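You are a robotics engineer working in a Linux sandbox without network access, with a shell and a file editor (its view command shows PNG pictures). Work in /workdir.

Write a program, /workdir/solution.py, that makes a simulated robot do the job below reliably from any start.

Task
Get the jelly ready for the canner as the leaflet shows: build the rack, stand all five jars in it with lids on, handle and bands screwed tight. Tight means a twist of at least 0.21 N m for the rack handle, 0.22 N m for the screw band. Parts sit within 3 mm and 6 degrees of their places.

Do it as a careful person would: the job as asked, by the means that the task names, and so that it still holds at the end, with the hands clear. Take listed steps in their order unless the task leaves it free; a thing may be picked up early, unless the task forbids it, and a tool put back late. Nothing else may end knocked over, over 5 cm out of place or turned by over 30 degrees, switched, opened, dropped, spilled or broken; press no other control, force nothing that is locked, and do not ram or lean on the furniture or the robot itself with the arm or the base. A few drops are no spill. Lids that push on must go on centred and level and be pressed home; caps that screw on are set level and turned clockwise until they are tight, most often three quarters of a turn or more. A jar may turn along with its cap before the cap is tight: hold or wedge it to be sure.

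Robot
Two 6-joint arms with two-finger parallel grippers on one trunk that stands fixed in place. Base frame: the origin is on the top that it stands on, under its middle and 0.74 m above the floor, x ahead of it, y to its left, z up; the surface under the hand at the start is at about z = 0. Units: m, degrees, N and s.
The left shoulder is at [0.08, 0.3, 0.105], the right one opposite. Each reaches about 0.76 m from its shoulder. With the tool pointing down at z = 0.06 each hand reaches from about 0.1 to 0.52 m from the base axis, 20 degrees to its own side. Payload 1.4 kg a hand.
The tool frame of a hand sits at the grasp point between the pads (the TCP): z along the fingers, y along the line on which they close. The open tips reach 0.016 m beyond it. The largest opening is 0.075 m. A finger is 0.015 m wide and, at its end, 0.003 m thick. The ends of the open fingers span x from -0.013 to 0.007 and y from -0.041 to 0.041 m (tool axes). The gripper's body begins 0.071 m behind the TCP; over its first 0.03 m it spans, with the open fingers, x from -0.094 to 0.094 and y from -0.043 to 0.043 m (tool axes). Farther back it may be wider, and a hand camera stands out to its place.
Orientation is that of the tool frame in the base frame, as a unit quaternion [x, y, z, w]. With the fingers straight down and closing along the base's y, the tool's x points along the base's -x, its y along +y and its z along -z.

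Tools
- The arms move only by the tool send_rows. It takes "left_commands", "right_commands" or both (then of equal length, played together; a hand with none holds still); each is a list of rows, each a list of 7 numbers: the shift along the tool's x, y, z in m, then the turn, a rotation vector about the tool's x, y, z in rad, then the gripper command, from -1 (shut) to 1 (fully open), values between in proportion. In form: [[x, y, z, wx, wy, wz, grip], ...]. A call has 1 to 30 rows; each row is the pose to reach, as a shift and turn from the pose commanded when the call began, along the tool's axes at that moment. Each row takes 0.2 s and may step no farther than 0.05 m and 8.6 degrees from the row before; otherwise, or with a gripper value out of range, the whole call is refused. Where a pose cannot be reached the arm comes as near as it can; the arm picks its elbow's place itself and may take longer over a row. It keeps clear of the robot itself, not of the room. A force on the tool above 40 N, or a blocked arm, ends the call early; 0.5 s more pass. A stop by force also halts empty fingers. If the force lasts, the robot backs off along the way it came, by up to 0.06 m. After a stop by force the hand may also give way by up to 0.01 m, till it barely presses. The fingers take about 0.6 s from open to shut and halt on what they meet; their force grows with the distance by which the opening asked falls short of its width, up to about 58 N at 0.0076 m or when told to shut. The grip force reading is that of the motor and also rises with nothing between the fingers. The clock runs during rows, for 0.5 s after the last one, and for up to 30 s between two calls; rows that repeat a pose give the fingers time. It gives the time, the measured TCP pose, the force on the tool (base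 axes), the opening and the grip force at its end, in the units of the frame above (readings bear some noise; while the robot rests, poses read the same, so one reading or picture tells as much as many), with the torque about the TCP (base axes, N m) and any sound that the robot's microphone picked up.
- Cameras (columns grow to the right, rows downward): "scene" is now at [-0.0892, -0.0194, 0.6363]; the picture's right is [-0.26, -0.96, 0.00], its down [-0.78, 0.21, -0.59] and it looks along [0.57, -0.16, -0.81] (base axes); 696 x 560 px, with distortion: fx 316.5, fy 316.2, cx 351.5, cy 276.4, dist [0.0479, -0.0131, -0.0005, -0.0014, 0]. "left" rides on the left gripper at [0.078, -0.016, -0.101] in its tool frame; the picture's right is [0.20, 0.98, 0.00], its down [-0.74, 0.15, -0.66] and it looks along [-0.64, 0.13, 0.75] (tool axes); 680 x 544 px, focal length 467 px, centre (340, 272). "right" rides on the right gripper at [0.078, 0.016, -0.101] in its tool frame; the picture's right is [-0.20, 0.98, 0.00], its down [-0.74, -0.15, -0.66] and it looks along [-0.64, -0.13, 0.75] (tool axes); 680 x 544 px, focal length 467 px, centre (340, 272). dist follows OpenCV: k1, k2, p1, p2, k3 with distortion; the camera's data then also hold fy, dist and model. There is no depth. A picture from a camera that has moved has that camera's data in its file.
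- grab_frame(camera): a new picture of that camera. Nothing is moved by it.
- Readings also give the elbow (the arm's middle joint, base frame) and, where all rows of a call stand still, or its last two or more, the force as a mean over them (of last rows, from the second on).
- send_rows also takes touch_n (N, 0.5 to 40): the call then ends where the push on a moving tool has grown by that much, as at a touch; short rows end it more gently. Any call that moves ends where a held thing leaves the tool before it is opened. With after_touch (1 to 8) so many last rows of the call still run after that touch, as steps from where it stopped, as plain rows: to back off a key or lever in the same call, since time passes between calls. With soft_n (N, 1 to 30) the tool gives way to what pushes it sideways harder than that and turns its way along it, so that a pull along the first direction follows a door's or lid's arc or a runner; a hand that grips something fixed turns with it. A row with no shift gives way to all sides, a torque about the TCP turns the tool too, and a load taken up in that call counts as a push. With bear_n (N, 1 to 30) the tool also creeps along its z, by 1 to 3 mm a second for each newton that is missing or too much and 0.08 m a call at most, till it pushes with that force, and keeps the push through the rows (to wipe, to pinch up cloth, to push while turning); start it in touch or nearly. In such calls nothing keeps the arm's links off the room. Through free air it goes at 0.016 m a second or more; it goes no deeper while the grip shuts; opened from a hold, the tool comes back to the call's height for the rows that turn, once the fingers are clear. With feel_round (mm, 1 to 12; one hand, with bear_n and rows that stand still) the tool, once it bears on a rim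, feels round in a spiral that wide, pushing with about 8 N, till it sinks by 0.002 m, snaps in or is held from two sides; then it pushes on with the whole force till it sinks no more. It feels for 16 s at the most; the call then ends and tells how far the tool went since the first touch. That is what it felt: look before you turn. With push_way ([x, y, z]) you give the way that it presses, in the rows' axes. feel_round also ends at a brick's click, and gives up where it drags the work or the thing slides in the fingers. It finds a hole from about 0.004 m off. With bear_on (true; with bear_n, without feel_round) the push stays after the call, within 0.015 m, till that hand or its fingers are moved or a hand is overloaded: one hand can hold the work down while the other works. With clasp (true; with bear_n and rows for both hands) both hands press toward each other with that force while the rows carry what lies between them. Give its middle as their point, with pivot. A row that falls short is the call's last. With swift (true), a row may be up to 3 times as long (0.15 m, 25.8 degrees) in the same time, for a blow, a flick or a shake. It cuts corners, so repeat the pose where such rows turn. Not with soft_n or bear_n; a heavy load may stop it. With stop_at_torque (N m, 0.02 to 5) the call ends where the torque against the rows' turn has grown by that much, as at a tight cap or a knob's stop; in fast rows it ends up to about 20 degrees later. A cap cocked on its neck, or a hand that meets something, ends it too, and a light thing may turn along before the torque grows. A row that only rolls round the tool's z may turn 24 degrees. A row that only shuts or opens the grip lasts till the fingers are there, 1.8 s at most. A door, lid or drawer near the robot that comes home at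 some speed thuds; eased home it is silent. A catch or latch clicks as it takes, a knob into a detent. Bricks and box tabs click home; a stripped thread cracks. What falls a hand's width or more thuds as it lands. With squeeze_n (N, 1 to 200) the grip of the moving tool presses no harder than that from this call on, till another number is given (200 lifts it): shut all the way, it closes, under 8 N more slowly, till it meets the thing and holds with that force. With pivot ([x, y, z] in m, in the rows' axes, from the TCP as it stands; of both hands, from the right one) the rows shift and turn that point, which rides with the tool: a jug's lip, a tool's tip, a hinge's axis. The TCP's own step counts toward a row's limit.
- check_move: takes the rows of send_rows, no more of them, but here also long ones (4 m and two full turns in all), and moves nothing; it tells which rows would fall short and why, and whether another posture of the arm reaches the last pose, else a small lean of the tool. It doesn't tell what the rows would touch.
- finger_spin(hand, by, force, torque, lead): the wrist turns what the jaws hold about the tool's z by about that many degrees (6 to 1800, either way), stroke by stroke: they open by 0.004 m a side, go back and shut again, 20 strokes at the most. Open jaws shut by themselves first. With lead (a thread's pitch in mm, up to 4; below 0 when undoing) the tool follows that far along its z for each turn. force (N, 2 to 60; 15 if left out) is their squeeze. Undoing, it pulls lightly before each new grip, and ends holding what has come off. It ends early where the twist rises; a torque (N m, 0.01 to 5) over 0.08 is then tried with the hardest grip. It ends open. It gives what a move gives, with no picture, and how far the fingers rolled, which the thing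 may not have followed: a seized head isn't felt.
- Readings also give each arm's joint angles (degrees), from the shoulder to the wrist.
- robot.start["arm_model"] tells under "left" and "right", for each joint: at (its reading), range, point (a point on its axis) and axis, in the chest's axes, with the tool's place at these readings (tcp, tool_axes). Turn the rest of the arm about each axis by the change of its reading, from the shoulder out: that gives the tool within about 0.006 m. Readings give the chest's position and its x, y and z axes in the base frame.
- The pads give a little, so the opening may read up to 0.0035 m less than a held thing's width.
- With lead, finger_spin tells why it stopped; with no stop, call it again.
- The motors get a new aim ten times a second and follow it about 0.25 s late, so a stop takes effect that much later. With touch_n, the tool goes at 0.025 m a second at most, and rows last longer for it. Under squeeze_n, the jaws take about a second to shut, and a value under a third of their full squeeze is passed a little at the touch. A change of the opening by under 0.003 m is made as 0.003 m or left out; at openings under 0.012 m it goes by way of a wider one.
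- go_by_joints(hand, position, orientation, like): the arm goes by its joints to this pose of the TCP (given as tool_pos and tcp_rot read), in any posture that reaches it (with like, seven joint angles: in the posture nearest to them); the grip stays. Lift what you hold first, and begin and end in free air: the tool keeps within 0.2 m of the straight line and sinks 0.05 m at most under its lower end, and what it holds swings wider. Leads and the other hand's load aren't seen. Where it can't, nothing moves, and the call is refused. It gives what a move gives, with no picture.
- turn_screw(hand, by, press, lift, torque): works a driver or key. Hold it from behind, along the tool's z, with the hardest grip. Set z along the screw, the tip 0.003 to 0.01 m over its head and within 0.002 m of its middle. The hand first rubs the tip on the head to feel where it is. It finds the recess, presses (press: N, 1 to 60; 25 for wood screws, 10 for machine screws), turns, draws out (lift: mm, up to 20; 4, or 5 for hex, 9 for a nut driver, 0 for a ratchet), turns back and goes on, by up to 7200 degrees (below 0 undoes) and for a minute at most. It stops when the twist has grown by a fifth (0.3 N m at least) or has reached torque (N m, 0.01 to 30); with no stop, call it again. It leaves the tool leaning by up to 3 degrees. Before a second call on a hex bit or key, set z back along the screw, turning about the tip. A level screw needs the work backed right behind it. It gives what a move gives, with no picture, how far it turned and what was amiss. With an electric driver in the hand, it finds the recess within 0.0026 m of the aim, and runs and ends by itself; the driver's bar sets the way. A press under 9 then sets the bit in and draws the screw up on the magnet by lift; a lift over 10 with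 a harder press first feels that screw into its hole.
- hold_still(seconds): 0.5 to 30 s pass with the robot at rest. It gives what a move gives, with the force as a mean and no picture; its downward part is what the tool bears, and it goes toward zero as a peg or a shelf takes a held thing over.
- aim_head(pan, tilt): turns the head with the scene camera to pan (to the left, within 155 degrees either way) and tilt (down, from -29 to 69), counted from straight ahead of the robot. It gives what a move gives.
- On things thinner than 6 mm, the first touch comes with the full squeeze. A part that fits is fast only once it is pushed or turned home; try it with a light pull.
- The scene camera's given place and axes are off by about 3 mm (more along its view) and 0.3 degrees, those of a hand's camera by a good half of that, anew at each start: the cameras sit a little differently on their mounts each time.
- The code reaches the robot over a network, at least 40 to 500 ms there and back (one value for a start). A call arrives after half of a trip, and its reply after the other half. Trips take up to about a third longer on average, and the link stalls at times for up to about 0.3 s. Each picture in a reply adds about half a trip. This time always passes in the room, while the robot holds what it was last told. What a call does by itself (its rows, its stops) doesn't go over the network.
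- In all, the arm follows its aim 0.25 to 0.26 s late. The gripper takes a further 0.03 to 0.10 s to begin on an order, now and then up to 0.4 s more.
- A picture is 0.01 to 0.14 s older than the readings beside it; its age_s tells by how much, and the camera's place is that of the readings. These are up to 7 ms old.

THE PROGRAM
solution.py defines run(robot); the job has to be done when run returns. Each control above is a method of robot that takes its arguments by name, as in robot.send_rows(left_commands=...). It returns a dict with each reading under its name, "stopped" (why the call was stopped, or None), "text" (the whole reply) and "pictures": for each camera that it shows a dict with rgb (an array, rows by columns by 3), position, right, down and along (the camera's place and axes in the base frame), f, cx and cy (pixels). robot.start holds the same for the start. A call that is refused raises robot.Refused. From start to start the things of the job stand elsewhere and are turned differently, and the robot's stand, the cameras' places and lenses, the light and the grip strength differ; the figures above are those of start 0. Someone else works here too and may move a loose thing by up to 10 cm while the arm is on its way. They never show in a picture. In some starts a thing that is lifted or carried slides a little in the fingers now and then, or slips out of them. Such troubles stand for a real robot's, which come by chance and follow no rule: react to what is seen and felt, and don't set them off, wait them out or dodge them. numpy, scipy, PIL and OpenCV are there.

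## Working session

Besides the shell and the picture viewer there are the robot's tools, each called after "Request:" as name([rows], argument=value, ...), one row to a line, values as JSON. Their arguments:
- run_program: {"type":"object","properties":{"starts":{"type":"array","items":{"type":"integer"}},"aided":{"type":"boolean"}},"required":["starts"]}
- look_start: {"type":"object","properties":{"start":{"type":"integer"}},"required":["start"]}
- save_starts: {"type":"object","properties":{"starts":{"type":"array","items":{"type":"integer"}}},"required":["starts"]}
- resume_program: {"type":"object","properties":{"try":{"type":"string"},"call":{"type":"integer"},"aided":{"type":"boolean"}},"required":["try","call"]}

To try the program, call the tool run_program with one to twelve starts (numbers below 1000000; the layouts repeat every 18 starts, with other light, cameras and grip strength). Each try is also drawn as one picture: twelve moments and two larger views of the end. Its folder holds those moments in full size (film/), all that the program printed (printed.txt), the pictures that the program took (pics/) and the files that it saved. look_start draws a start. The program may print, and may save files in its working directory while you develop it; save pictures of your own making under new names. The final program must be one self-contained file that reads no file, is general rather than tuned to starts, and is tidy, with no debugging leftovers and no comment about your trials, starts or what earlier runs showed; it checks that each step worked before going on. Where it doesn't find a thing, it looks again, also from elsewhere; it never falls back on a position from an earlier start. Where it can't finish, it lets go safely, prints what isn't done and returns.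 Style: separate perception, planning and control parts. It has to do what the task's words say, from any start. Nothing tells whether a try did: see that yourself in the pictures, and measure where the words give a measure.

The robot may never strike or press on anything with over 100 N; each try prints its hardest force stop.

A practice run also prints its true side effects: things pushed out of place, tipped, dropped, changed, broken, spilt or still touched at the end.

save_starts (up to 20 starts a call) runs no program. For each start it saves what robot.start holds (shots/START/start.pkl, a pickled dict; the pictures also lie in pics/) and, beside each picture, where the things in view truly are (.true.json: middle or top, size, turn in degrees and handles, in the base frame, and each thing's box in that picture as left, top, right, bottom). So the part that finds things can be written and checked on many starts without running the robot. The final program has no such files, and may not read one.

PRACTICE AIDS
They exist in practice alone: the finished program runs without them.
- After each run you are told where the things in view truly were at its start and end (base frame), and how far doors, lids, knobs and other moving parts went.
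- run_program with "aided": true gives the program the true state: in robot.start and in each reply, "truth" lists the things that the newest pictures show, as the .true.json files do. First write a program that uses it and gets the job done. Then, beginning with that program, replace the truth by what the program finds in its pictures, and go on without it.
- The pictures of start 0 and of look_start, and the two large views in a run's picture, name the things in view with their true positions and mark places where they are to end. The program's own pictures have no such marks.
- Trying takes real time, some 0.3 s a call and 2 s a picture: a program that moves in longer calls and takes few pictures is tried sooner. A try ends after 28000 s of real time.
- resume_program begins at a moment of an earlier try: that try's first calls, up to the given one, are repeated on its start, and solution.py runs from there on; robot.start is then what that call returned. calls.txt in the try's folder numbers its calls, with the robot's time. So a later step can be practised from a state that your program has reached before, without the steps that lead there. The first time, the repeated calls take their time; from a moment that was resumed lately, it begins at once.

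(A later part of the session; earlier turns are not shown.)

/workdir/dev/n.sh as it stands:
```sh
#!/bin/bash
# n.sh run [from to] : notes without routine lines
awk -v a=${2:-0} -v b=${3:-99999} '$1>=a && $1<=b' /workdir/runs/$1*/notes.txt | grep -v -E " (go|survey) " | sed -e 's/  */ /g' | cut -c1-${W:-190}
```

```bash
cd /workdir; ls; ls dev dev/src; wc -l dev/src/*; W=170 dev/n.sh 048_start146 1600 2150
```

```text
__pycache__
dev
pics
runs
shots
solution.py
start0
tmp
dev:
a2.py
a3.py
a4.py
ana.py
build.sh
cal1.py
cal2.py
cal3.py
cal4.py
cal5.py
cal6.py
cal7.py
cal8.py
common.py
crop.py
dry.py
e1.py
e2.py
e3.py
e4.py
e5.py
e6.py
exp_base.py
fing.py
fitkin.py
geo.py
inject.py
kin.py
lib.py
lint.py
mkresume.py
mock.py
mont.py
n.sh
nr.py
scenes.py
spy.py
src
src_037
src_039
src_040
src_041
src_044
src_045
src_046
src_047
src_048
st.py
sv1.py
sv2.py
t1.py
t10.py
t10_.py
t11.py
t11_.py
t12.py
t12_.py
t13.py
t13_.py
t14.py
t14_.py
t15.py
t15_.py
t16.py
t16_.py
t2.py
t2_.py
t3.py
t3_.py
t4.py
t4_.py
t5.py
t5_.py
t6.py
t6_.py
t7.py
t7_.py
t8.py
t8_.py
t9.py
t9_.py
tb.py
tc.py
watch.py
x1.py
x2.py

dev/src:
00_head.py
10_kin.py
20_view.py
21_fit.py
22_hand.py
23_parts.py
24_survey.py
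25_world.py
26_close.py
27_fallen.py
30_room.py
31_plan.py
40_arm.py
41_hand.py
50_job.py
    18 dev/src/00_head.py
   159 dev/src/10_kin.py
   215 dev/src/20_view.py
   260 dev/src/21_fit.py
    39 dev/src/22_hand.py
   161 dev/src/23_parts.py
    93 dev/src/24_survey.py
   280 dev/src/25_world.py
   223 dev/src/26_close.py
   106 dev/src/27_fallen.py
   222 dev/src/30_room.py
   328 dev/src/31_plan.py
   266 dev/src/40_arm.py
   391 dev/src/41_hand.py
   429 dev/src/50_job.py
  3190 total
 1601 #758 p169 stroke deg=90.00 z=64.40 twist=0.08 force=[-0.5 0.8 6.6] T[ban -200,+146 z0 y-103 t0] T[pla -5,-66 z0 y-6 t0]
 1607 #762 p170 racked fit=0.78 moved=(0.0 -1.3 -1.5|-0.1 -0.1 -0.0)
 1611 #764 p170 shut width=48.80 miss=(-1.5 -0.1 0.7|-0.1 0.3 0.0) moved=(1.7 0.4 0.2|0.5 -0.5 0.1)
 1614 #765 p170 stroke deg=90.00 z=62.92 twist=0.10 force=[0.0 -0.3 5.7] T[ban -200,+148 z0 y-103 t0] T[pla -5,-64 z0 y-6 t0]
 1620 #769 p171 racked fit=0.78 moved=(0.7 -1.1 -1.0|-0.1 -0.1 -0.0)
 1624 #771 p171 shut width=48.80 miss=(1.1 -0.5 -0.0|0.2 0.1 0.1) moved=(0.0 0.0 -0.5|-0.0 -0.1 0.0)
 1628 #772 p171 stroke deg=90.00 z=61.92 twist=0.06 force=[-5.6 -1.9 3.8] T[ban -201,+149 z0 y-103 t0] T[pla -6,-63 z0 y-6 t0]
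 1634 #776 p172 racked fit=0.76 moved=(0.5 -0.5 -1.1|-0.1 -0.1 -0.0)
 1637 #778 p172 shut width=48.80 miss=(0.2 -0.5 0.5|0.1 0.1 -0.2) moved=(0.6 0.3 -0.7|0.0 -0.0 -0.0)
 1641 #779 p172 stroke deg=90.00 z=60.79 twist=0.09 force=[-1.3 0.9 5.2] T[ban -201,+149 z0 y-103 t0] T[pla -6,-64 z0 y-6 t0]
 1647 #783 p173 racked fit=0.76 moved=(0.4 0.7 -0.6|-0.1 -0.1 -0.0)
 1650 #785 p173 shut width=48.80 miss=(-0.1 -1.0 0.3|0.2 -0.1 -0.0) moved=(0.1 0.2 0.0|0.1 -0.0 -0.0)
 1654 #786 p173 stroke deg=90.00 z=60.17 twist=0.05 force=[-4.2 -2.0 5.0] T[ban -202,+148 z0 y-103 t0] T[pla -7,-65 z0 y-6 t0]
 1660 #790 p174 racked fit=0.75 moved=(-0.3 -1.0 -1.0|-0.1 -0.1 -0.0)
 1660 #790 p174 RUN DOWN high=64.40 now=59.13 T[ban -202,+149 z0 y-103 t0]
 1660 #790 p174 LIFT right lean=0 q=[40.7 33.4 -17.1 -16.2 0.0 -15.1] (160,-60,80.0 t50)
 1665 #793 p175 locate sealed jar fit=0.70 (350,-63,7.2 t0) moved=(-1.5 1.3 1.2|0.0 -0.4 -0.0) T[jel +2,+0 z6 y29 t0]
 1669 #795 p175 shut width=47.60 miss=(0.6 0.0 1.9|0.3 -0.1 -0.2) moved=(-0.6 -0.2 -1.8|-0.2 -0.0 0.1)
 1672 #796 p175 stopped stopped in row 6 (right hand): the held thing left the tool; the commanded pose is now the measured one force=[1.30 0.20 1.30] torque=[0.02 -0.01 
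 1674 #798 p175 SETBACK the right arm was stopped: stopped in row 6 (right hand): the held thing left the tool; the commanded pose is now the measured one send:2236 < fol
 1693 #805 p177 rack fit=0.52 moved=(-0.7 -0.0 1.9|-0.4 0.1 -0.2)
 1735 #821 p184 fallen sealed jar spot=[385.8 -120.9 64.4] (394,-119,25.3 t5) fit=0.45 share=0.23 over=True T[jel +20,+4 z6 y67 t0]
 1913 #899 p220 fallen sealed jar spot=[287.4 -98.4 32.7] (282,-103,68.5 t177) fit=0.51 share=0.26 over=True T[jel +1,+1 z6 y-163 t0]
 1948 #901 p220 SETBACK no sealed jar is within reach install:2933 < attempt:3139
 1958 #906 p222 rack fit=0.53 moved=(-0.2 0.0 1.6|-0.4 0.2 -0.1)
 2132 #984 p259 fallen sealed jar spot=[409.2 -113.1 32.3] (406,-117,68.0 t172) fit=0.54 share=0.32 over=True T[jel +1,-0 z6 y67 t0]
```

```bash
cd /workdir; cat dev/src/50_job.py
```

```text
# ---------------------------------------------------------------------------
# The job
# ---------------------------------------------------------------------------

ATTEMPTS, MOST_SETBACKS = 6, 40    # for one step in a row, and in all
FREE_RUN, MOST_RUN = np.radians([1100, 2400])    # turning of the handle: till it may get tight, and at most
MOST_WRINGS = 12    # strokes on a band while the other hand holds the jar
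RUN_DOWN = np.radians(450)    # what a band takes from the top of its thread to the lid


class Job:
    def __init__(self, robot):
        self.link, self.world = Link(robot), World()
        self.hands = {side: Hand(self.link, side, self.world) for side in SIDES}
        self.head_home = self.head = tuple(robot.start['head pan, tilt'])
        self.setbacks = 0
        self.shunned = Counter()    # extra costs of the grasps that have failed

    @property
    def planner(self):
        return Planner(self.world, {side: hand.model for side, hand in self.hands.items()}, self.shunned)

    def use(self, side):
        """One hand, with the other out of its way."""
        self.hands[opposite(side)].park()
        return self.hands[side]

    def park_both(self):
        for hand in self.hands.values():
            hand.park()

    # Looking about

    def head_view(self, pan=0, tilt=0):
        aim = self.head_home[0] + pan, min(self.head_home[1] + tilt, 68)
        if aim != self.head:
            self.head = aim
            self.link.call('aim_head', pan=aim[0], tilt=aim[1])
        view = View(self.link.picture('scene'))
        hide_robot(view, self.hands.values())
        return view

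    def head_views(self):
        yield from (self.head_view(*aim) for aim in ((0, 0), (30, 8), (-30, 8), (0, -15)))

    def hand_views(self, side, tools, room):
        """Views from these poses, or from a little higher where something is in the way."""
        hand = self.hands[side]
        hand.opening = FULL_OPENING
        for tool in tools:
            raised = (backed(tool, 0, rise) for rise in (0, 0.02, 0.04))
            if (free := next((tool for tool in raised if hand.mover.crowding(tool, room)[0] < 2), None)) is not None:
                self.use(side).go(free, room)
                yield hand.look()

    def views_of(self, middle):
        """Views of a spot from several sides, by the hand that is better placed for it."""
        tools = {side: list(plate_lookouts(hand.model, middle)) for side, hand in self.hands.items()}
        side = min(SIDES, key=lambda side: distance(BASES[side], middle) - min(len(tools[side]), 5))
        yield from self.hand_views(side, tools[side], Room(self.world.columns()))

    def rack_views(self):
        return self.views_of(self.world.rack[:3, 3])

    def all_views(self):
        """Views of the table, the likeliest to show something new first."""
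        heads = self.head_views()
        for chosen, count in ((slice(1), 1), (slice(1, None), 3)):
            self.park_both()
            yield from itertools.islice(heads, count)
            for side, hand in self.hands.items():
                yield from self.hand_views(side, list(lookouts(hand.model))[chosen], Room(self.world.columns()))
        yield from self.rack_views()

    def examine(self, kinds):
        """Looks at each doubtful part of these kinds from several sides, to see if it is there and how it lies."""
        world = self.world
        for part in [part for part in world.loose if part.doubtful and part.kind in kinds]:
            middle = part.middle * (1, 1, 0)
            views = list(self.views_of(middle))
            if found := len(views) > 1 and find_fallen(views, world, part.kind, middle):
                world.loose.remove(part)
                world.accept(found)
            else:
                world.lose(part)
            self.park_both()

    def search(self, kinds):
        """Looks about till no part of these kinds is missing."""
        world, views = self.world, self.all_views()
        while any(map(world.missing, kinds)) and (view := next(views, None)):
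            world.update(view)
            note('survey', world=world)  #dev
            self.examine(kinds)
        for kind in filter(world.missing, kinds):
            if kind.paint and kind in world.upset:
                world.suspect(kind, world.rack[:3, 3])
                self.examine([kind])
            if not world.lying_about(kind):
                world.pardon(kind)
        world.unsought -= set(kinds)

    def find_rack(self):
        """Looks afresh where the rack stands and how it is turned. Returns the view that showed it."""
        self.park_both()
        self.world.follow_shifts(self.head_view())
        for view in self.rack_views():
            if locate_rack(view, self.world, wide=True) is not None:
                return view
        raise Setback("the rack doesn't show")

    # Getting ready

    def clear_view(self):
        """Lifts the hands and swings the arms aside."""
        for swing in (0, 1):
            for hand in self.hands.values():
                q = solve_joints(hand.side, parked(hand.side)) * (swing, 1, 1, 1, 1, 1)
                hand.drive(hand.q, q, 5 + 9 * swing)

    def find_table(self):
        for view in self.head_views():
            if self.world.find_furniture(view):
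                self.world.update(view)
                note('survey', world=self.world)  #dev
                return
        raise Setback("the rack plate, the mats or the leaflet don't show")

    def calibrate(self):
        """Finds out, by looking at the plate in several postures, where the hands and their cameras truly are."""
        middle, sightings, guesses = self.world.rack[:3, 3], [], {}
        room = Room([(outline, radius + 0.015, height + 0.025) for outline, radius, height in self.world.columns()])
        for side, hand in self.hands.items():
            views, count = [], len(sightings)
            for view in self.hand_views(side, plate_lookouts(hand.model, middle), room):
                views.append(view)
                if sighting := sight_plate(view, middle):
                    read = solve_joints(side, view.told @ inverse(camera_mount(side)))
                    sightings.append(dict(side=side, read=read, ways=hand.ways.copy(), plate=sighting[0]))
            hand.go(parked(side), room)
            if len(sightings) < count + 4 or (mount := find_mount(side, views)) is None:
                self.find_table()
                raise Setback(f"the {side} hand's camera doesn't show the plate and the fingers well enough")
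            guesses[side] = ArmModel(side, mount, hand.model.home)
            hand.wood = np.median([view.wood for view in views], 0)
        models, plate, errors = calibrate(sightings, guesses, middle)
        note('calibrated', errors=errors * 1e3, moved=(plate[:2, 3] - middle[:2]) * 1e3, truth=('plate', plate))  #dev
        if errors.max() > 0.004:
            self.find_table()
            raise Setback('the sightings of the plate disagree')
        for side, hand in self.hands.items():
            hand.model = models[side]
        self.world.rack = plate @ RACK_ON_PLATE

    # The steps of the leaflet

    def install(self, kind):
        """Gets one more part of a kind into the rack, by way of resting spots if need be."""
        world = self.world
        for _ in range(5):
            if kind not in world.unsought:
                world.update(self.head_view())
            self.examine([kind])
            if kind in world.unsought or not world.lying_about(kind):
                self.search([kind])
            if not world.open_places(kind):
                return
            if (hop := self.planner.next_hop(kind, world.open_places(kind))) is None:
                if kind is LID and any(map(self.rescue, world.lying_about(LID))):
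                    continue
                world.doubt(kind)
                raise Setback(f'no {kind.name} is within reach')
            note('HOP', kind.name, hop=hop)  #dev
            hand, hop.part.frame, place = self.use(hop.side), hop.frame, hop.spot.place
            with self.trying(kind, hop.side, hop.lean):
                hand.take(hop.part, hop.grip, hop.tool)
                under = world.place_under(hop.part) if kind is BAND else None
                if under in world.open_places(BAND) and hand.jar_follows(under):
                    return hand.leave_in(under)
                hand.lift()
                if place is None:
                    hand.set_down(hop.spot)
                else:
                    hand.put_in(place, self.planner.seat_room(kind, place))
                    return self.check_seat(hand.look(), kind, place)
        raise Setback(f'the {kind.name} gets no nearer to its place')

    @contextmanager
    def trying(self, *grasp_key):
        """Makes a grasp less likely to be chosen again if what is done with it fails."""
        try:
            yield
        except Setback:
            self.shunned[grasp_key] += 0.6
            raise

    def check_seat(self, view, kind, place):
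        """Makes sure that a part sits well in the rack. One that doesn't counts as loose again."""
        world = self.world
        stood = world.placed[kind, place]
        if not sits_well(kind, off := measure_seated(view, world, kind, place)):
            note('second look', kind.name, off=off)  #dev
            world.placed[kind, place] = stood
            self.find_rack()
            offs = (measure_seated(view, world, kind, place) for view in self.rack_views())
            off = next((off for off in offs if off is not None), off)
        note('SEATED', kind.name, place=place, off=off, truth=(kind, world.rack @ world.seat(kind, place)), truth2=(JAR if kind in (LID, BAND) else 'plate', world.rack @ world.seat(kind, place)))  #dev
        if not sits_well(kind, off):
            world.unseat(kind, place)
            raise Setback(f"the {kind.name} doesn't sit well")

    @contextmanager
    def turning(self, kind, place):
        """Brings a hand to a part in the rack that is to be turned.

        Gives the hand, the part, the tool's pose in its frame and the angle of a stroke."""
        part = Part(kind, self.world.rack @ self.world.placed[kind, place])
        if (turning := self.planner.turning(kind, place, part.frame)) is None:
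            raise Setback(f'no room to turn the {kind.name}')
        side, lean, tool, angle = turning
        note('TURNING', side, deg=np.degrees(angle), q=np.degrees(solve_joints(side, tool)))  #dev
        hand = self.use(side)
        hand.opening = kind.grips[0].width + TURNING_PLAY
        hold = inverse(part.frame) @ tool
        with self.trying(kind, place, side, lean):
            for back in (0.025, 0.01):
                hand.go(backed(part.frame @ hold, back))
                if not hand.sight(part, place):
                    hand.retreat()
                    self.check_seat(hand.look(), kind, place)
                    raise Setback(f"the {kind.name} doesn't show in its place")
            yield hand, part, hold, angle

    def tighten_handle(self, place):
        """Screws the handle down, feeling for the twist, and bearing on the plate so that it doesn't turn along."""
        with self.turning(HANDLE, place) as (hand, part, hold, angle):
            for _ in range(int(MOST_RUN / angle)):
                self.world.handle_turn += angle
                near_end = self.world.handle_turn > FREE_RUN
                halts = np.linspace(0, angle, int(angle / 0.18) + 2 if near_end else 3)[1:]
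                if hand.stroke(part, hold, halts, 14 if near_end else 6):
                    break
                hand.sight(part, place)
            else:
                raise Setback("the handle doesn't get tight")
        note('HANDLE TIGHT', total=np.degrees(self.world.handle_turn))  #dev
        self.world.tight.add((HANDLE, place))
        hand.retreat(0.025)
        off = measure_seated(self.find_rack(), self.world, DIVIDER, place)
        note('SEATED clamped', off=off, truth=(DIVIDER, self.world.rack), truth2=('plate', self.world.rack))  #dev

    def run_down(self, place):
        """Screws a band down as far as it goes before the jar turns along, and makes sure that it has caught."""
        with self.turning(BAND, place) as (hand, part, hold, angle):
            count, high = int(np.ceil(RUN_DOWN / angle)), part.frame[2, 3]
            for _ in range(count):
                hand.stroke(part, hold, [RUN_DOWN / count], 8)
                hand.sight(part, place)
        note('RUN DOWN', high=1e3 * high, now=1e3 * part.frame[2, 3], truth=(BAND, part.frame))  #dev
        if part.frame[2, 3] > min(high - 0.002, BAND.seat):
            hand.seize(part, BAND.grips[0], part.frame @ hold)
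            del self.world.placed[BAND, place]
            if not hand.jar_follows(place):
                raise Setback("the band hasn't caught its thread")
        self.world.seal(place, part.frame)
        if hand.cargo:
            hand.let_go()

    def tighten_band(self, place):
        """Lifts a jar by its band, tightens that while the other hand holds the glass, and stands the jar back."""
        world = self.world
        jar = Part(SEALED_JAR, world.rack @ world.placed[SEALED_JAR, place])
        room = self.planner.seat_room(SEALED_JAR, place)
        for side, lean, tool in self.planner.lifts(place)[:5]:
            if meeting := self.planner.meeting(side, inverse(tool) @ jar.frame, room):
                break
        else:
            raise Setback('the hands find no place to meet')
        note('LIFT', side, lean=lean, q=np.degrees(solve_joints(side, tool)), meet=meeting[0] @ inverse(tool) @ jar.frame)  #dev
        twister, holder = self.use(side), self.hands[opposite(side)]
        with self.trying(SEALED_JAR, side, lean):
            twister.take(jar, SEALED_JAR.grips[0], tool, (0.03,))
            del world.placed[SEALED_JAR, place]
            twister.lift()
            twister.go(meeting[0])
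            self.join(holder, twister, GLASS_GRIP, meeting[1])
            jar, hold = Part(SEALED_JAR, twister.carried), inverse(twister.cargo.frame)
            for _ in range(MOST_WRINGS):
                tight = twister.wring(holder)
                twister.grip_afresh(holder, jar, hold)
                if tight:
                    break
            else:
                raise Setback("the band doesn't get tight")
            world.tight.add((SEALED_JAR, place))
            self.withdraw(holder)
            twister.put_in(place, room)
        self.check_seat(twister.look(), SEALED_JAR, place)

    def join(self, hand, carrier, grip, hold):
        """Grips what the other hand carries, with this pose in its frame. Returns the part in tool axes."""
        carrier.see_cargo()
        part, hand.opening = Part(carrier.cargo.kind, carrier.carried), grip.opening
        hand.go(backed(part.frame @ hold, APPROACH), self.room_beside(carrier))
        part.frame = locate_carried(hand.look(), carrier, part)
        hand.move(backed(part.frame @ hold, APPROACH / 2))
        part.frame = locate_carried(hand.look(), carrier, part)
        return Part(part.kind, hand.close_on(part, grip, part.frame @ hold, grip.squeeze))

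    def room_beside(self, hand):
        return Room(self.world.columns(), hand.mover.body(hand.tool, hand.q))

    def withdraw(self, hand):
        """Takes an empty hand away from whatever it is at, and parks it."""
        if travel(hand.tool, parked(hand.side)) > 0.08:
            if hand.opening < hand.width - 0.003:
                hand.press(0)
                hand.open(min(hand.width + 0.02, FULL_OPENING))
            hand.retreat(APPROACH)
            hand.go(parked(hand.side), self.room_beside(self.hands[opposite(hand.side)]))

    # Setbacks

    def rescue(self, lid):
        """Turns a fallen lid the right way up, or draws it to where it can be gripped. Returns whether it has."""
        if lid.frame[2, 2] < 0 and (pick := self.planner.best_pick(lid)):
            self.turn_over(lid, *pick)
        elif lid.middle[2] < 0.03 and (drag := self.planner.drag(lid)):
            note('DRAG', drag[0], tool=drag[1], shift=1e3 * drag[2], truth=(LID, lid.frame))  #dev
            self.use(drag[0]).drag(lid, *drag[1:])
            self.park_both()
        else:
            return False
        return True

    def turn_over(self, lid, side, grip, tool):
        """Takes a lid up by its underside and passes it to the other hand, which sets it down."""
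        giver, taker = self.use(side), self.hands[opposite(side)]
        note('TURN OVER', side, at=lid.frame, truth=(LID, lid.frame))  #dev
        giver.take(lid, grip, tool)
        giver.lift()
        if (passing := self.planner.passing(side, giver.cargo)) is None:
            raise Setback('the hands find no place to meet')
        giver.go(passing[0])
        taker.cargo, taker.grip = self.join(taker, giver, PASSING_GRIP, passing[1]), PASSING_GRIP
        giver.let_go()
        self.recover()

    def recover(self):
        """Sets down what a hand still holds and gets both arms out of the way."""
        for hand in self.hands.values():
            if hand.cargo and hand.opening:
                hand.shut(hand.grip.squeeze)
            if hand.cargo and not hand.holds(hand.grip):
                self.world.drop(Part(hand.cargo.kind, hand.carried))
                hand.cargo, hand.load = None, 0.0
        for hand in sorted(self.hands.values(), key=lambda hand: hand.cargo is not None):
            if hand.cargo:
                with suppress(Setback):
                    hand.lift()
                if (spot := self.planner.nearest_rest(hand.side, hand.cargo, hand.grip)) is None:
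                    raise Setback(f'no room to set the {hand.cargo.kind.name} down')
                hand.set_down(spot)
            self.withdraw(hand)

    def clear_up(self):
        """Recovers, if need be by putting a cargo down where it is. Returns whether the hands are clear."""
        if any(self.attempt(self.recover) for _ in range(3)):
            return True
        for hand in self.hands.values():
            if hand.cargo:
                self.attempt(hand.abandon)
        return self.persist(self.recover)

    def attempt(self, step, *arguments):
        """Tries a step. Returns whether it has worked."""
        try:
            step(*arguments)
        except Setback as setback:
            self.setbacks += 1
            print(f'Setback: {setback}.')
            note('SETBACK', str(setback), trace=True)  #dev
            return False
        return True

    def persist(self, step):
        return any(self.attempt(step) for _ in range(ATTEMPTS))

    def steps_left(self):
        """The steps that can be taken now, in the leaflet's order."""
        screwing = {HANDLE: self.tighten_handle, BAND: self.run_down, SEALED_JAR: self.tighten_band}
        for kind in (SEALED_JAR, *KINDS):
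            yield from ((screwing[kind], place) for place in self.world.not_tight(kind))
            if self.world.open_places(kind):
                yield self.install, kind

    def take_steps(self):
        """Takes step after step, leaving out those that keep failing. Returns whether the robot can go on."""
        failures = Counter()
        while step := next((step for step in self.steps_left() if failures[step] < ATTEMPTS), None):
            if self.attempt(*step):
                del failures[step]
                continue
            failures[step] += 1
            if self.setbacks > MOST_SETBACKS or not self.clear_up():
                return False
            self.attempt(self.find_rack)
        return True

    def work(self):
        self.clear_view()
        if self.persist(self.find_table) and self.persist(self.calibrate):
            self.attempt(self.search, KINDS)
            if self.take_steps():
                self.take_steps()

    def finish(self):
        """Lets go, clears the hands and says what is left undone."""
        if self.world.rack is not None:
            self.clear_up()
        undone = self.world.undone()
        print('Not done: ' + '; '.join(undone) + '.' if undone else 'The rack is built and all five jars are sealed.')


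def run(robot):
    job = Job(robot)
    watch(job)  #dev
    job.attempt(job.work)
    job.finish()
```

```bash
cd /workdir; cat dev/src/25_world.py dev/src/27_fallen.py
```

```text
# ---------------------------------------------------------------------------
# Perception: what is known of the table
# ---------------------------------------------------------------------------

class World:
    """The furniture, the rack with what has been put into it, and the loose parts."""

    def __init__(self):
        self.mats, self.leaflet, self.rack = [], None, None
        self.cloth, self.pucks, self.loose = [], [], []
        self.ghosts, self.pardoned = [], []    # parts that were not where they seemed to be; those given a second chance
        self.placed = {}    # the poses, in the rack's frame, of parts by their kind and place
        self.sealed, self.tight, self.handle_turn, self.refusals = set(), set(), 0.0, Counter()
        self.upset, self.unsought = set(), set()    # the kinds of which one may have fallen; those not looked for since

    def seat(self, kind, place):
        """Where a part belongs, in the rack's frame. Lids and bands belong on their jar, wherever that stands."""
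        if kind in (LID, BAND):
            spot = self.placed[JAR, place][:3, 3]
        else:
            spot = apply(self.placed[DIVIDER, 0], RINGS[place]) if kind.count > 1 else np.zeros(3)
        return pose(place=spot * (1, 1, 0) + kind.seat * UP)

    def open_places(self, kind):
        """The places that lack a part of this kind and are ready for it."""
        if kind is SEALED_JAR:
            ready = self.sealed
        elif kind is JAR:
            ready = set(range(5)) - self.sealed if (HANDLE, 0) in self.tight else ()
        else:
            ready = [0] if kind is SPACER else self.places(KINDS[KINDS.index(kind) - 1])
        return [place for place in ready if (kind, place) not in self.placed]

    def places(self, kind):
        return [place for placed, place in self.placed if placed is kind]

    def not_tight(self, kind):
        screwed = self.places(kind) if kind in (HANDLE, BAND, SEALED_JAR) else ()
        return [place for place in screwed if (kind, place) not in self.tight]

    def wanted(self, kind):
        """How many parts of a kind have yet to go into the rack."""
        total = len(self.sealed) if kind is SEALED_JAR else kind.count - len(self.sealed) * (kind.count > 1)
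        return total - len(self.places(kind))

    def lying_about(self, kind):
        return [part for part in self.loose if part.kind is kind]

    def missing(self, kind):
        return self.wanted(kind) > len(self.lying_about(kind))

    def undone(self):
        kinds = (*KINDS, SEALED_JAR)
        return ([f'{self.wanted(kind)} {kind.name}(s) not in the rack' for kind in kinds if self.wanted(kind)]
                + [f'a {kind.name} not screwed tight' for kind in kinds for _ in self.not_tight(kind)])

    def in_rack(self, point):
        return distance(point, self.rack[:3, 3]) < PLATE_RADIUS

    def place_under(self, part):
        """The place of the jar on which a loose lid or band lies, or None."""
        tops = {place: (self.rack @ self.seat(LID, place))[:3, 3] for place in self.places(JAR)}
        return next((place for place, top in tops.items() if np.linalg.norm(part.middle - top) < 0.015), None)

    def rests(self, kind):
        return [*kind.rests, *kind.falls] if kind in self.upset else kind.rests

    def take(self, part):
        if part in self.loose:
            self.loose.remove(part)
            on_puck = part.kind is LID and abs(part.frame[2, 3] - PUCK_TOP - 0.002) < 0.004
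            if on_puck and all(distance(part.middle, puck) > 0.03 for puck in self.pucks):
                self.pucks.append(part.frame[:3, 3])

    def put(self, kind, place):
        self.placed[kind, place] = self.seat(kind, place)
        if kind is HANDLE:
            self.handle_turn = 0.0

    def unseat(self, kind, place):
        """Counts a part in the rack as a loose one again."""
        frame = self.rack @ self.placed.pop((kind, place))
        self.loose.append(Part(kind, frame, sure=True, doubtful=kind in (JAR, SEALED_JAR)))
        self.upset.add(kind)

    def refuse(self, kind, place):
        """Notes that a part couldn't be put in. If a lid or band keeps failing, what is under it is put in afresh."""
        self.refusals[kind, place] += 1
        if kind in (LID, BAND) and self.refusals[kind, place] % 2 == 0:
            self.unseat(JAR if kind is LID else LID, place)

    def seal(self, place, band):
        """Counts a jar, its lid and its band, which has this pose, as one thing from now on."""
        for kind in (JAR, LID, BAND):
            self.placed.pop((kind, place), None)
        self.sealed.add(place)
        self.placed[SEALED_JAR, place] = levelled(inverse(self.rack) @ band, JAR.seat)

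    def lose(self, part):
        """Notes that a part is not where it seemed to be."""
        if part in self.loose:
            self.loose.remove(part)
            self.ghosts.append(part)
            self.upset.add(part.kind)
            self.unsought.add(part.kind)

    def pardon(self, kind):
        """Gives the ghosts of a kind a second chance. Those in the rack don't show from afar, so they count at once."""
        before = [part for part in self.pardoned if part.kind is kind]
        for ghost in [ghost for ghost in self.ghosts if ghost.kind is kind and not ghost.near(before, 0.015)]:
            self.ghosts.remove(ghost)
            self.pardoned.append(ghost)
            if self.in_rack(ghost.middle) and kind in UNSEEN_IN_RACK and not ghost.doubtful:
                self.loose.append(ghost)

    def drop(self, part):
        """Notes that a part has left the fingers. Over an open place of the rack it has most likely fallen into that."""
        kind = part.kind
        self.upset.add(kind)
        self.unsought.add(kind)
        seats = [Part(kind, self.rack @ self.seat(kind, place), sure=True) for place in self.open_places(kind)]
        if kind in UNSEEN_IN_RACK and (seats := [seat for seat in seats if seat.near([part], 0.03)]):
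            self.loose += seats
        elif kind.paint:
            self.suspect(kind, part.middle)

    def accept(self, part):
        """Notes a part that has been found. A jar may turn out to stand in an open place as it should."""
        frame = inverse(self.rack) @ part.frame
        for place in self.open_places(part.kind) if part.kind in (JAR, SEALED_JAR) else ():
            if frame[2, 2] > np.cos(0.06) and np.linalg.norm(gap(self.seat(part.kind, place), frame)[:3]) < 0.007:
                return self.put(part.kind, place)
        self.loose.append(part)

    def suspect(self, kind, point):
        """Notes that a part may lie somewhere near a point, perhaps on top of something."""
        self.loose.append(Part(kind, pose(place=point * (1, 1, 0) + 0.02 * UP), sure=True, doubtful=True))

    def doubt(self, kind):
        """Gives up the loose parts of a kind, so that others are looked for."""
        for part in self.lying_about(kind):
            self.lose(part)

    def racked(self, skip=None):
        """The parts in the rack, but for those in the place to be skipped."""
        return [Part(kind, self.rack @ frame) for (kind, place), frame in self.placed.items()
                if kind.count == 1 or place != skip]

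    def inside_mat(self, point):
        """How far a point lies inside the edge of a mat; below 0 outside them."""
        return max(np.min(MAT_CORNERS[2, :2] - np.abs(apply(inverse(mat), point)[:2])) for mat in self.mats)

    def ground(self, point, radius=0.0):
        """The height of what a thing of this radius stands on."""
        return MAT_TOP * (self.inside_mat(point) > -radius)

    def grounds(self, point):
        """The heights that the ground may have at a point that is only roughly known, the likelier first."""
        return list(dict.fromkeys(self.ground(point, radius) for radius in (0, 0.012, -0.012)))

    def beside_mats(self):
        """The strips outside the mats, as columns. They hold a basket with a cloth in it, or a low tray."""
        strips = []
        for mat, sign in zip(sorted(self.mats, key=lambda mat: mat[1, 3]), (-1, 1)):
            corners = mat[:3, 3] * (1, 1, 0) + STRIP_CORNERS * (1, sign, 0)
            basket = any(abs(outline[:, 1].mean() - corners[:, 1].mean()) < 0.15 for outline in self.cloth)
            strips.append((corners, 0.023, 0.085) if basket else (corners, 0, 0.043))
        return strips

    def columns(self, *without, skip=None):
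        """All that an arm has to keep clear of, each as a ground outline, a radius round it and a height."""
        columns = [(np.zeros(3), 0.06, 0.05), (np.zeros(3), 0.035, 0.7), (self.rack[:3, 3], PLATE_RADIUS, PLATE_TOP),
                   (self.rack[:3, 3], 0.004, STUD_TOP), *self.beside_mats()]
        for base in BASES.values():
            columns += [(base, 0.052, 0.14), (base + MAT_CORNERS * (0.25, 0.75, 0), 0, 0.008)]
        for part in np.linspace(0, 1, 24):
            edge = apply(self.leaflet, LEAFLET_CORNERS[1:3] + 1.5 * part * (LEAFLET_CORNERS[0] - LEAFLET_CORNERS[1]))
            columns.append((edge, 0.005, edge[0, 2] + 0.01))
        columns += [(apply(mat, MAT_CORNERS), 0, MAT_TOP) for mat in self.mats]
        columns += [(outline, 0, 0.105) for outline in self.cloth] + [(puck, 0.012, PUCK_TOP) for puck in self.pucks]
        parts = [part for part in self.loose + self.racked(skip) if not {part, part.kind} & set(without)]
        return columns + [column for part in parts for column in part.columns()]

    def find_furniture(self, view):
        """Finds the mats, the leaflet and the rack plate. Returns whether all are known."""
        overview = Overview(view)
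        if len(mats := overview.find_mats()) == 2:
            self.mats = mats
            cloth = cv2.morphologyEx((overview.plan('cloth', 0.08) > 0.7).view(np.uint8), cv2.MORPH_OPEN, np.ones((7, 7)))
            outlines = cv2.findContours(cloth * self.zone(0.34), cv2.RETR_EXTERNAL, cv2.CHAIN_APPROX_SIMPLE)[0]
            self.cloth = [Overview.GRID[tuple(cv2.convexHull(outline)[:, 0].T[::-1])] for outline in outlines]
        self.leaflet = next(iter(overview.find_leaflet()), self.leaflet)
        self.rack = next(iter(overview.find_plate()), self.rack)
        return len(self.mats) == 2 and self.leaflet is not None and self.rack is not None

    def follow_shifts(self, view):
        """Notes the new places of the rack and the mats if a picture shows that they have been shifted."""
        overview = Overview(view)
        for plate in overview.find_plate():
            if 0.015 < distance(plate[:3, 3], self.rack[:3, 3]) < 0.13:
                self.rack = pose(self.rack[:3, :3], plate[:3, 3] * (1, 1, 0))
        for mat in overview.find_mats():
            self.mats = [mat if 0.012 < distance(mat[:3, 3], known[:3, 3]) < 0.08 else known for known in self.mats]

    def zone(self, beyond):
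        """The cells of an overview that lie at most so far to the side of the mats' middles."""
        sides = [mat[1, 3] for mat in self.mats]
        x, y = Overview.GRID[..., 0], Overview.GRID[..., 1]
        return (y > min(sides) - beyond) & (y < max(sides) + beyond) & (x < self.mats[0][0, 3] + 0.33)

    def open_zone(self):
        """The cells of an overview where a loose part may lie."""
        zone = self.zone(0.24).view(np.uint8)
        behind_leaflet = apply(self.leaflet, np.vstack([LEAFLET_CORNERS[1:3], LEAFLET_CORNERS[[3, 0]] * (2, 1.3, 0)]))
        strips = [corners + MAT_CORNERS * (0.2, 0, 0) + (0.03, 0, 0) for corners, _, _ in self.beside_mats()]
        for corners in [behind_leaflet] + strips:
            cells = (corners - Overview.GRID[0, 0])[:, 1::-1] / Overview.CELL
            cv2.fillConvexPoly(zone, cells.round().astype(np.int32), 0)
        return zone

    def hide_leaflet(self, view):
        view.hide(apply(self.leaflet, LEAFLET_CORNERS + np.outer((0.04, 0.008, -0.008, -0.04), (0, 1, 0))), 1)

    def update(self, view):
        """Checks the loose parts against a picture and adds missing ones."""
        overview, zone = Overview(view), self.open_zone()
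        for part in self.racked():
            view.hide(hull_points(part.kind, part.frame), 2)
        for kind in (SEALED_JAR, JAR, BAND, HANDLE, DIVIDER, LID, SPACER):
            if kind is DIVIDER:
                view.hide(apply(self.rack, ring(20)[0] * PLATE_RADIUS + PLATE_TOP * UP), 1)
                self.hide_leaflet(view)
            if self.wanted(kind):
                self.update_kind(overview, zone, kind, self.wanted(kind))
            for part in self.lying_about(kind):
                view.hide(hull_points(kind, part.frame), 2)

    def update_kind(self, overview, zone, kind, wanted):
        view = overview.view
        spots = [(Part(kind, shifted(frame, self.ground(frame[:3, 3]) * UP)), colour)
                 for frame, colour in overview.candidates(kind, self.rests(kind), zone, wanted + 4)
                 if colour > kind.least[0]]
        known = self.lying_about(kind)
        kept = [part for part in known if part.sure or part.near([spot for spot, _ in spots], 0.02)
                or view.shows(view.project(hull_points(kind, part.frame))).mean() < 0.8]
        found = [(self.merit(view, spot) * colour, spot) for spot, colour in spots if len(kept) < wanted]
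        for merit, spot in sorted(found, key=first, reverse=True):
            if merit and len(kept) < wanted and not spot.near(kept, 0.03):
                kept.append(spot)
        unseen = [part for part in known if part not in kept][:wanted - len(kept)]
        self.loose = [part for part in self.loose if part.kind is not kind] + kept + unseen

    def merit(self, view, part):
        """Rates a part that shows by its colours. One that can be examined counts, as doubtful, even if it fits badly."""
        misled = sum(part.near([ghost], 0.015) for ghost in self.ghosts if ghost.kind is part.kind)
        examinable = part.kind.paint is not None and part.kind in self.upset
        if misled > examinable:
            return 0
        fit = self.refine(view, part)
        part.doubtful = examinable and bool(misled or not fit or not part.upright or self.in_rack(part.middle))
        return max(fit, 0.1 * examinable)

    def refine(self, view, part):
        """Fits a part that shows by its colours to the picture's edges. Returns how well it fits, or 0."""
        kind, spread = part.kind, (0.008, 0.008, 0.003, 0.06, 0.06, 0.1)
        guesses = attitudes(view, self, part) if kind is SPACER or kind in self.upset else [part.frame]
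        if kind is HANDLE and not part.upright:
            guesses = list(handle_poses(view, self, part))
        fits = [fit_outline(view, kind.shape, [guess], spread, 0.012) for guess in guesses]
        if kind is SEALED_JAR:
            fits = [(frame, fit * (0.4 + kind.paint.share([view], frame))) for frame, fit in fits]
        part.frame, fit = max([(fits[0][0], fits[0][1] + 0.11)] + fits, key=second)
        if part.upright and kind is not HANDLE:
            height = kind.rests[0][2, 3] + self.ground(part.middle, 0.8 * min(kind.hull[0][0], 0.03))
            foot = view.on_level(view.project(part.frame[:3, 3]), height)
            part.frame = pose(rot(UP * bearing(part.frame[:3, 0])), foot)
        fit = min(fit, max(map(second, fits)))
        return fit * (fit > kind.least[1]) * (1 + 0.15 * part.upright)


# ---------------------------------------------------------------------------
# Perception: a part that may lie anyhow, from several sides
# ---------------------------------------------------------------------------

def colour_spots(views, paint, middle):
    """The points near a middle round which the views agree best in showing a paint's colours."""
    cell, across = 0.004, np.arange(-0.15, 0.15, 0.004)
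    grid = np.stack(np.meshgrid(across + middle[0], across + middle[1], np.arange(0.002, 0.125, cell)), -1)
    votes = 0
    for view in views:
        pixels = view.project(grid.reshape(len(grid), -1, 3))
        votes += view.shows(pixels) * (sample(sum(map(view.shares.get, paint.patches)), pixels) - 0.55)
    density = gaussian_filter(np.maximum(votes.reshape(grid.shape[:3]) - 0.45, 0), 0.012 / cell, mode='constant')
    peaks = (density == maximum_filter(density, 11)) & (density > max(0.01, 0.25 * density.max()))
    return grid[peaks][np.argsort(-density[peaks])[:3]]


def by_colour(views, paint, spot):
    """Where, near a spot, the middle of a paint has to be for it to cover most of its colours in the views."""
    turns, middles = Rotation.random(600, CHANCE), spot + CHANCE.normal(0, 0.012, (600, 3))
    for scatter in np.geomspace(1, 0.08, 10):
        matrices = turns.as_matrix()
        filled, matched = sum(paint.cover(view, matrices, middles - matrices @ paint.middle) for view in views)
        ranks = np.argsort(0.45 * filled - matched)[np.arange(600) % int(15 + 90 * scatter)]
        turns = Rotation.from_rotvec(CHANCE.normal(0, 0.45 * scatter, (600, 3))) * turns[ranks]
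        middles = middles[ranks] + CHANCE.normal(0, 0.008 * scatter, (600, 3))
    return middles.mean(0)


def rim_spots(views, middle):
    """The points near a middle round which the views agree best in showing the rim of a lid, which is grey like the rack."""
    across, heights = np.arange(-0.17, 0.17, 0.001), np.arange(0.003, 0.08, 0.004)
    grid = np.stack(np.meshgrid(across + middle[0], across + middle[1], heights), -1).transpose(2, 0, 1, 3)
    offsets = np.add.outer(1j * np.arange(-26, 27), np.arange(-26, 27))
    rim = np.exp(-((np.abs(offsets) - 22) / 1.5) ** 2 - 2j * np.angle(offsets))
    votes, grey = np.zeros(grid.shape[:3], complex), np.zeros(grid.shape[:3])
    for view, (level, plan) in itertools.product(views, enumerate(grid)):
        pixels = view.project(plan)
        down, right = np.gradient(np.log(sample(view.rgb, pixels) + np.float32(30)), axis=(0, 1))
        slopes, shown = np.sum((right + 1j * down) ** 2, -1), view.shows(pixels)
        votes[level] += shown * slopes / (np.abs(slopes) + (EDGE_LEVEL / 2) ** 2)
        grey[level] += shown * (sample(view.shares['steel'], pixels) - 0.5)
    score = fftconvolve(votes, rim[None], 'same').real * (gaussian_filter(grey, (0, 8, 8)) > 0.1)
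    peaks = (score == maximum_filter(score, (11, 21, 21))) & (score > max(60, 0.4 * score.max()))
    note('rims', scores=np.sort(score[peaks])[::-1][:5] if peaks.any() else np.zeros(1))  #dev
    return grid[peaks][np.argsort(-score[peaks])[:5]]


def all_attitudes(kind, spot):
    """Poses of a part in which its paint's middle is at a spot, and in which it doesn't reach far into the table."""
    arm = np.linalg.norm(hull_points(kind, pose(place=-kind.paint.middle)), axis=1).max()
    heights = np.linspace(1, -1, int(12 * (arm / 0.009) ** 2))
    turns = [rot(UP * 2.4 * k) @ rot((0, np.arccos(height), 0)) for k, height in enumerate(heights)]
    frames = [pose(turn, spot - turn @ kind.paint.middle) for turn in turns]
    return [frame for frame in frames if hull_points(kind, frame)[:, 2].min() > -0.012]


def by_edges(views, kind, frames):
    """The pose, near one of these, that the views bear out best."""
    def merit(frame):
        sunk = max(-0.004 - hull_points(kind, frame)[:, 2].min(), 0)
        return support(views, kind.shape, frame, reaches[-1] / 2) + 0.3 * kind.paint.share(views, frame) - 10 * sunk

    for keep, reaches in ((20, (9, 6)), (8, (6, 5, 4)), (3, (5, 4, 3)), (1, (4, 3, 3))):
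        frames = [settle_outline(views, kind.shape, frame, frame, TUMBLED, reaches) for frame in frames]
        frames = sorted(frames, key=merit, reverse=True)[:keep]
        middle = pose(place=kind.shape.middle)
        frames += [frame @ middle @ nudge(CHANCE.normal(0, 0.6 * TUMBLED)) @ inverse(middle)
                   for frame in frames for _ in range(50 // keep)]
    return frames[0]


def overlaps(part, other):
    """Whether two parts would have to be inside each other."""
    inner = apply(part.frame, np.linspace(0.2, 0.8, 7)[:, None] * part.kind.hull[-1][2] * UP)
    inner = apply(inverse(other.frame), inner)
    return any(np.any((np.hypot(*inner.T[:2]) < radius) & (inner[:, 2] > low) & (inner[:, 2] < high))
               for radius, low, high in other.kind.hull)


def find_fallen(views, world, kind, middle):
    """A part that lies near a middle in any attitude and is none of the known ones, or None."""
    known = [part for part in world.loose + world.racked() if (part.kind.paint or kind is LID) and not part.doubtful]
    alike = [part for part in known if kind is LID or part.kind.paint.hues & kind.paint.hues]
    masked = [view.copy() for view in views]
    for view, other in itertools.product(masked, alike):
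        hide_part(view, other, 0.002)
    for view in masked if kind is LID else ():
        world.hide_leaflet(view)
    spots = (rim_spots(masked, middle) if kind is LID
             else (by_colour(masked, kind.paint, spot) for spot in colour_spots(masked, kind.paint, middle)))
    for spot in spots:
        clear = [view.copy() for view in views]
        for view in clear:
            hide_nearer(view, known, spot)
        clear = sorted(clear, key=lambda view: len(trace(view, kind.shape, pose(place=spot - kind.paint.middle))[0]))[-5:]
        if frames := all_attitudes(kind, spot):
            part = Part(kind, by_edges(clear, kind, frames), sure=True)
            fit, share = support(clear, kind.shape, part.frame, 2), kind.paint.share(clear, part.frame)
            note('fallen', kind.name, spot=1e3 * spot, at=part.frame, fit=fit, share=share, over=any(overlaps(part, other) for other in alike), truth=(kind, part.frame))  #dev
            convincing = fit * share > 0.52 if kind is LID else fit > 0.45 and share > 0.35
            if convincing and not any(overlaps(part, other) for other in alike if other.kind is not DIVIDER):
                return part
    return None
```

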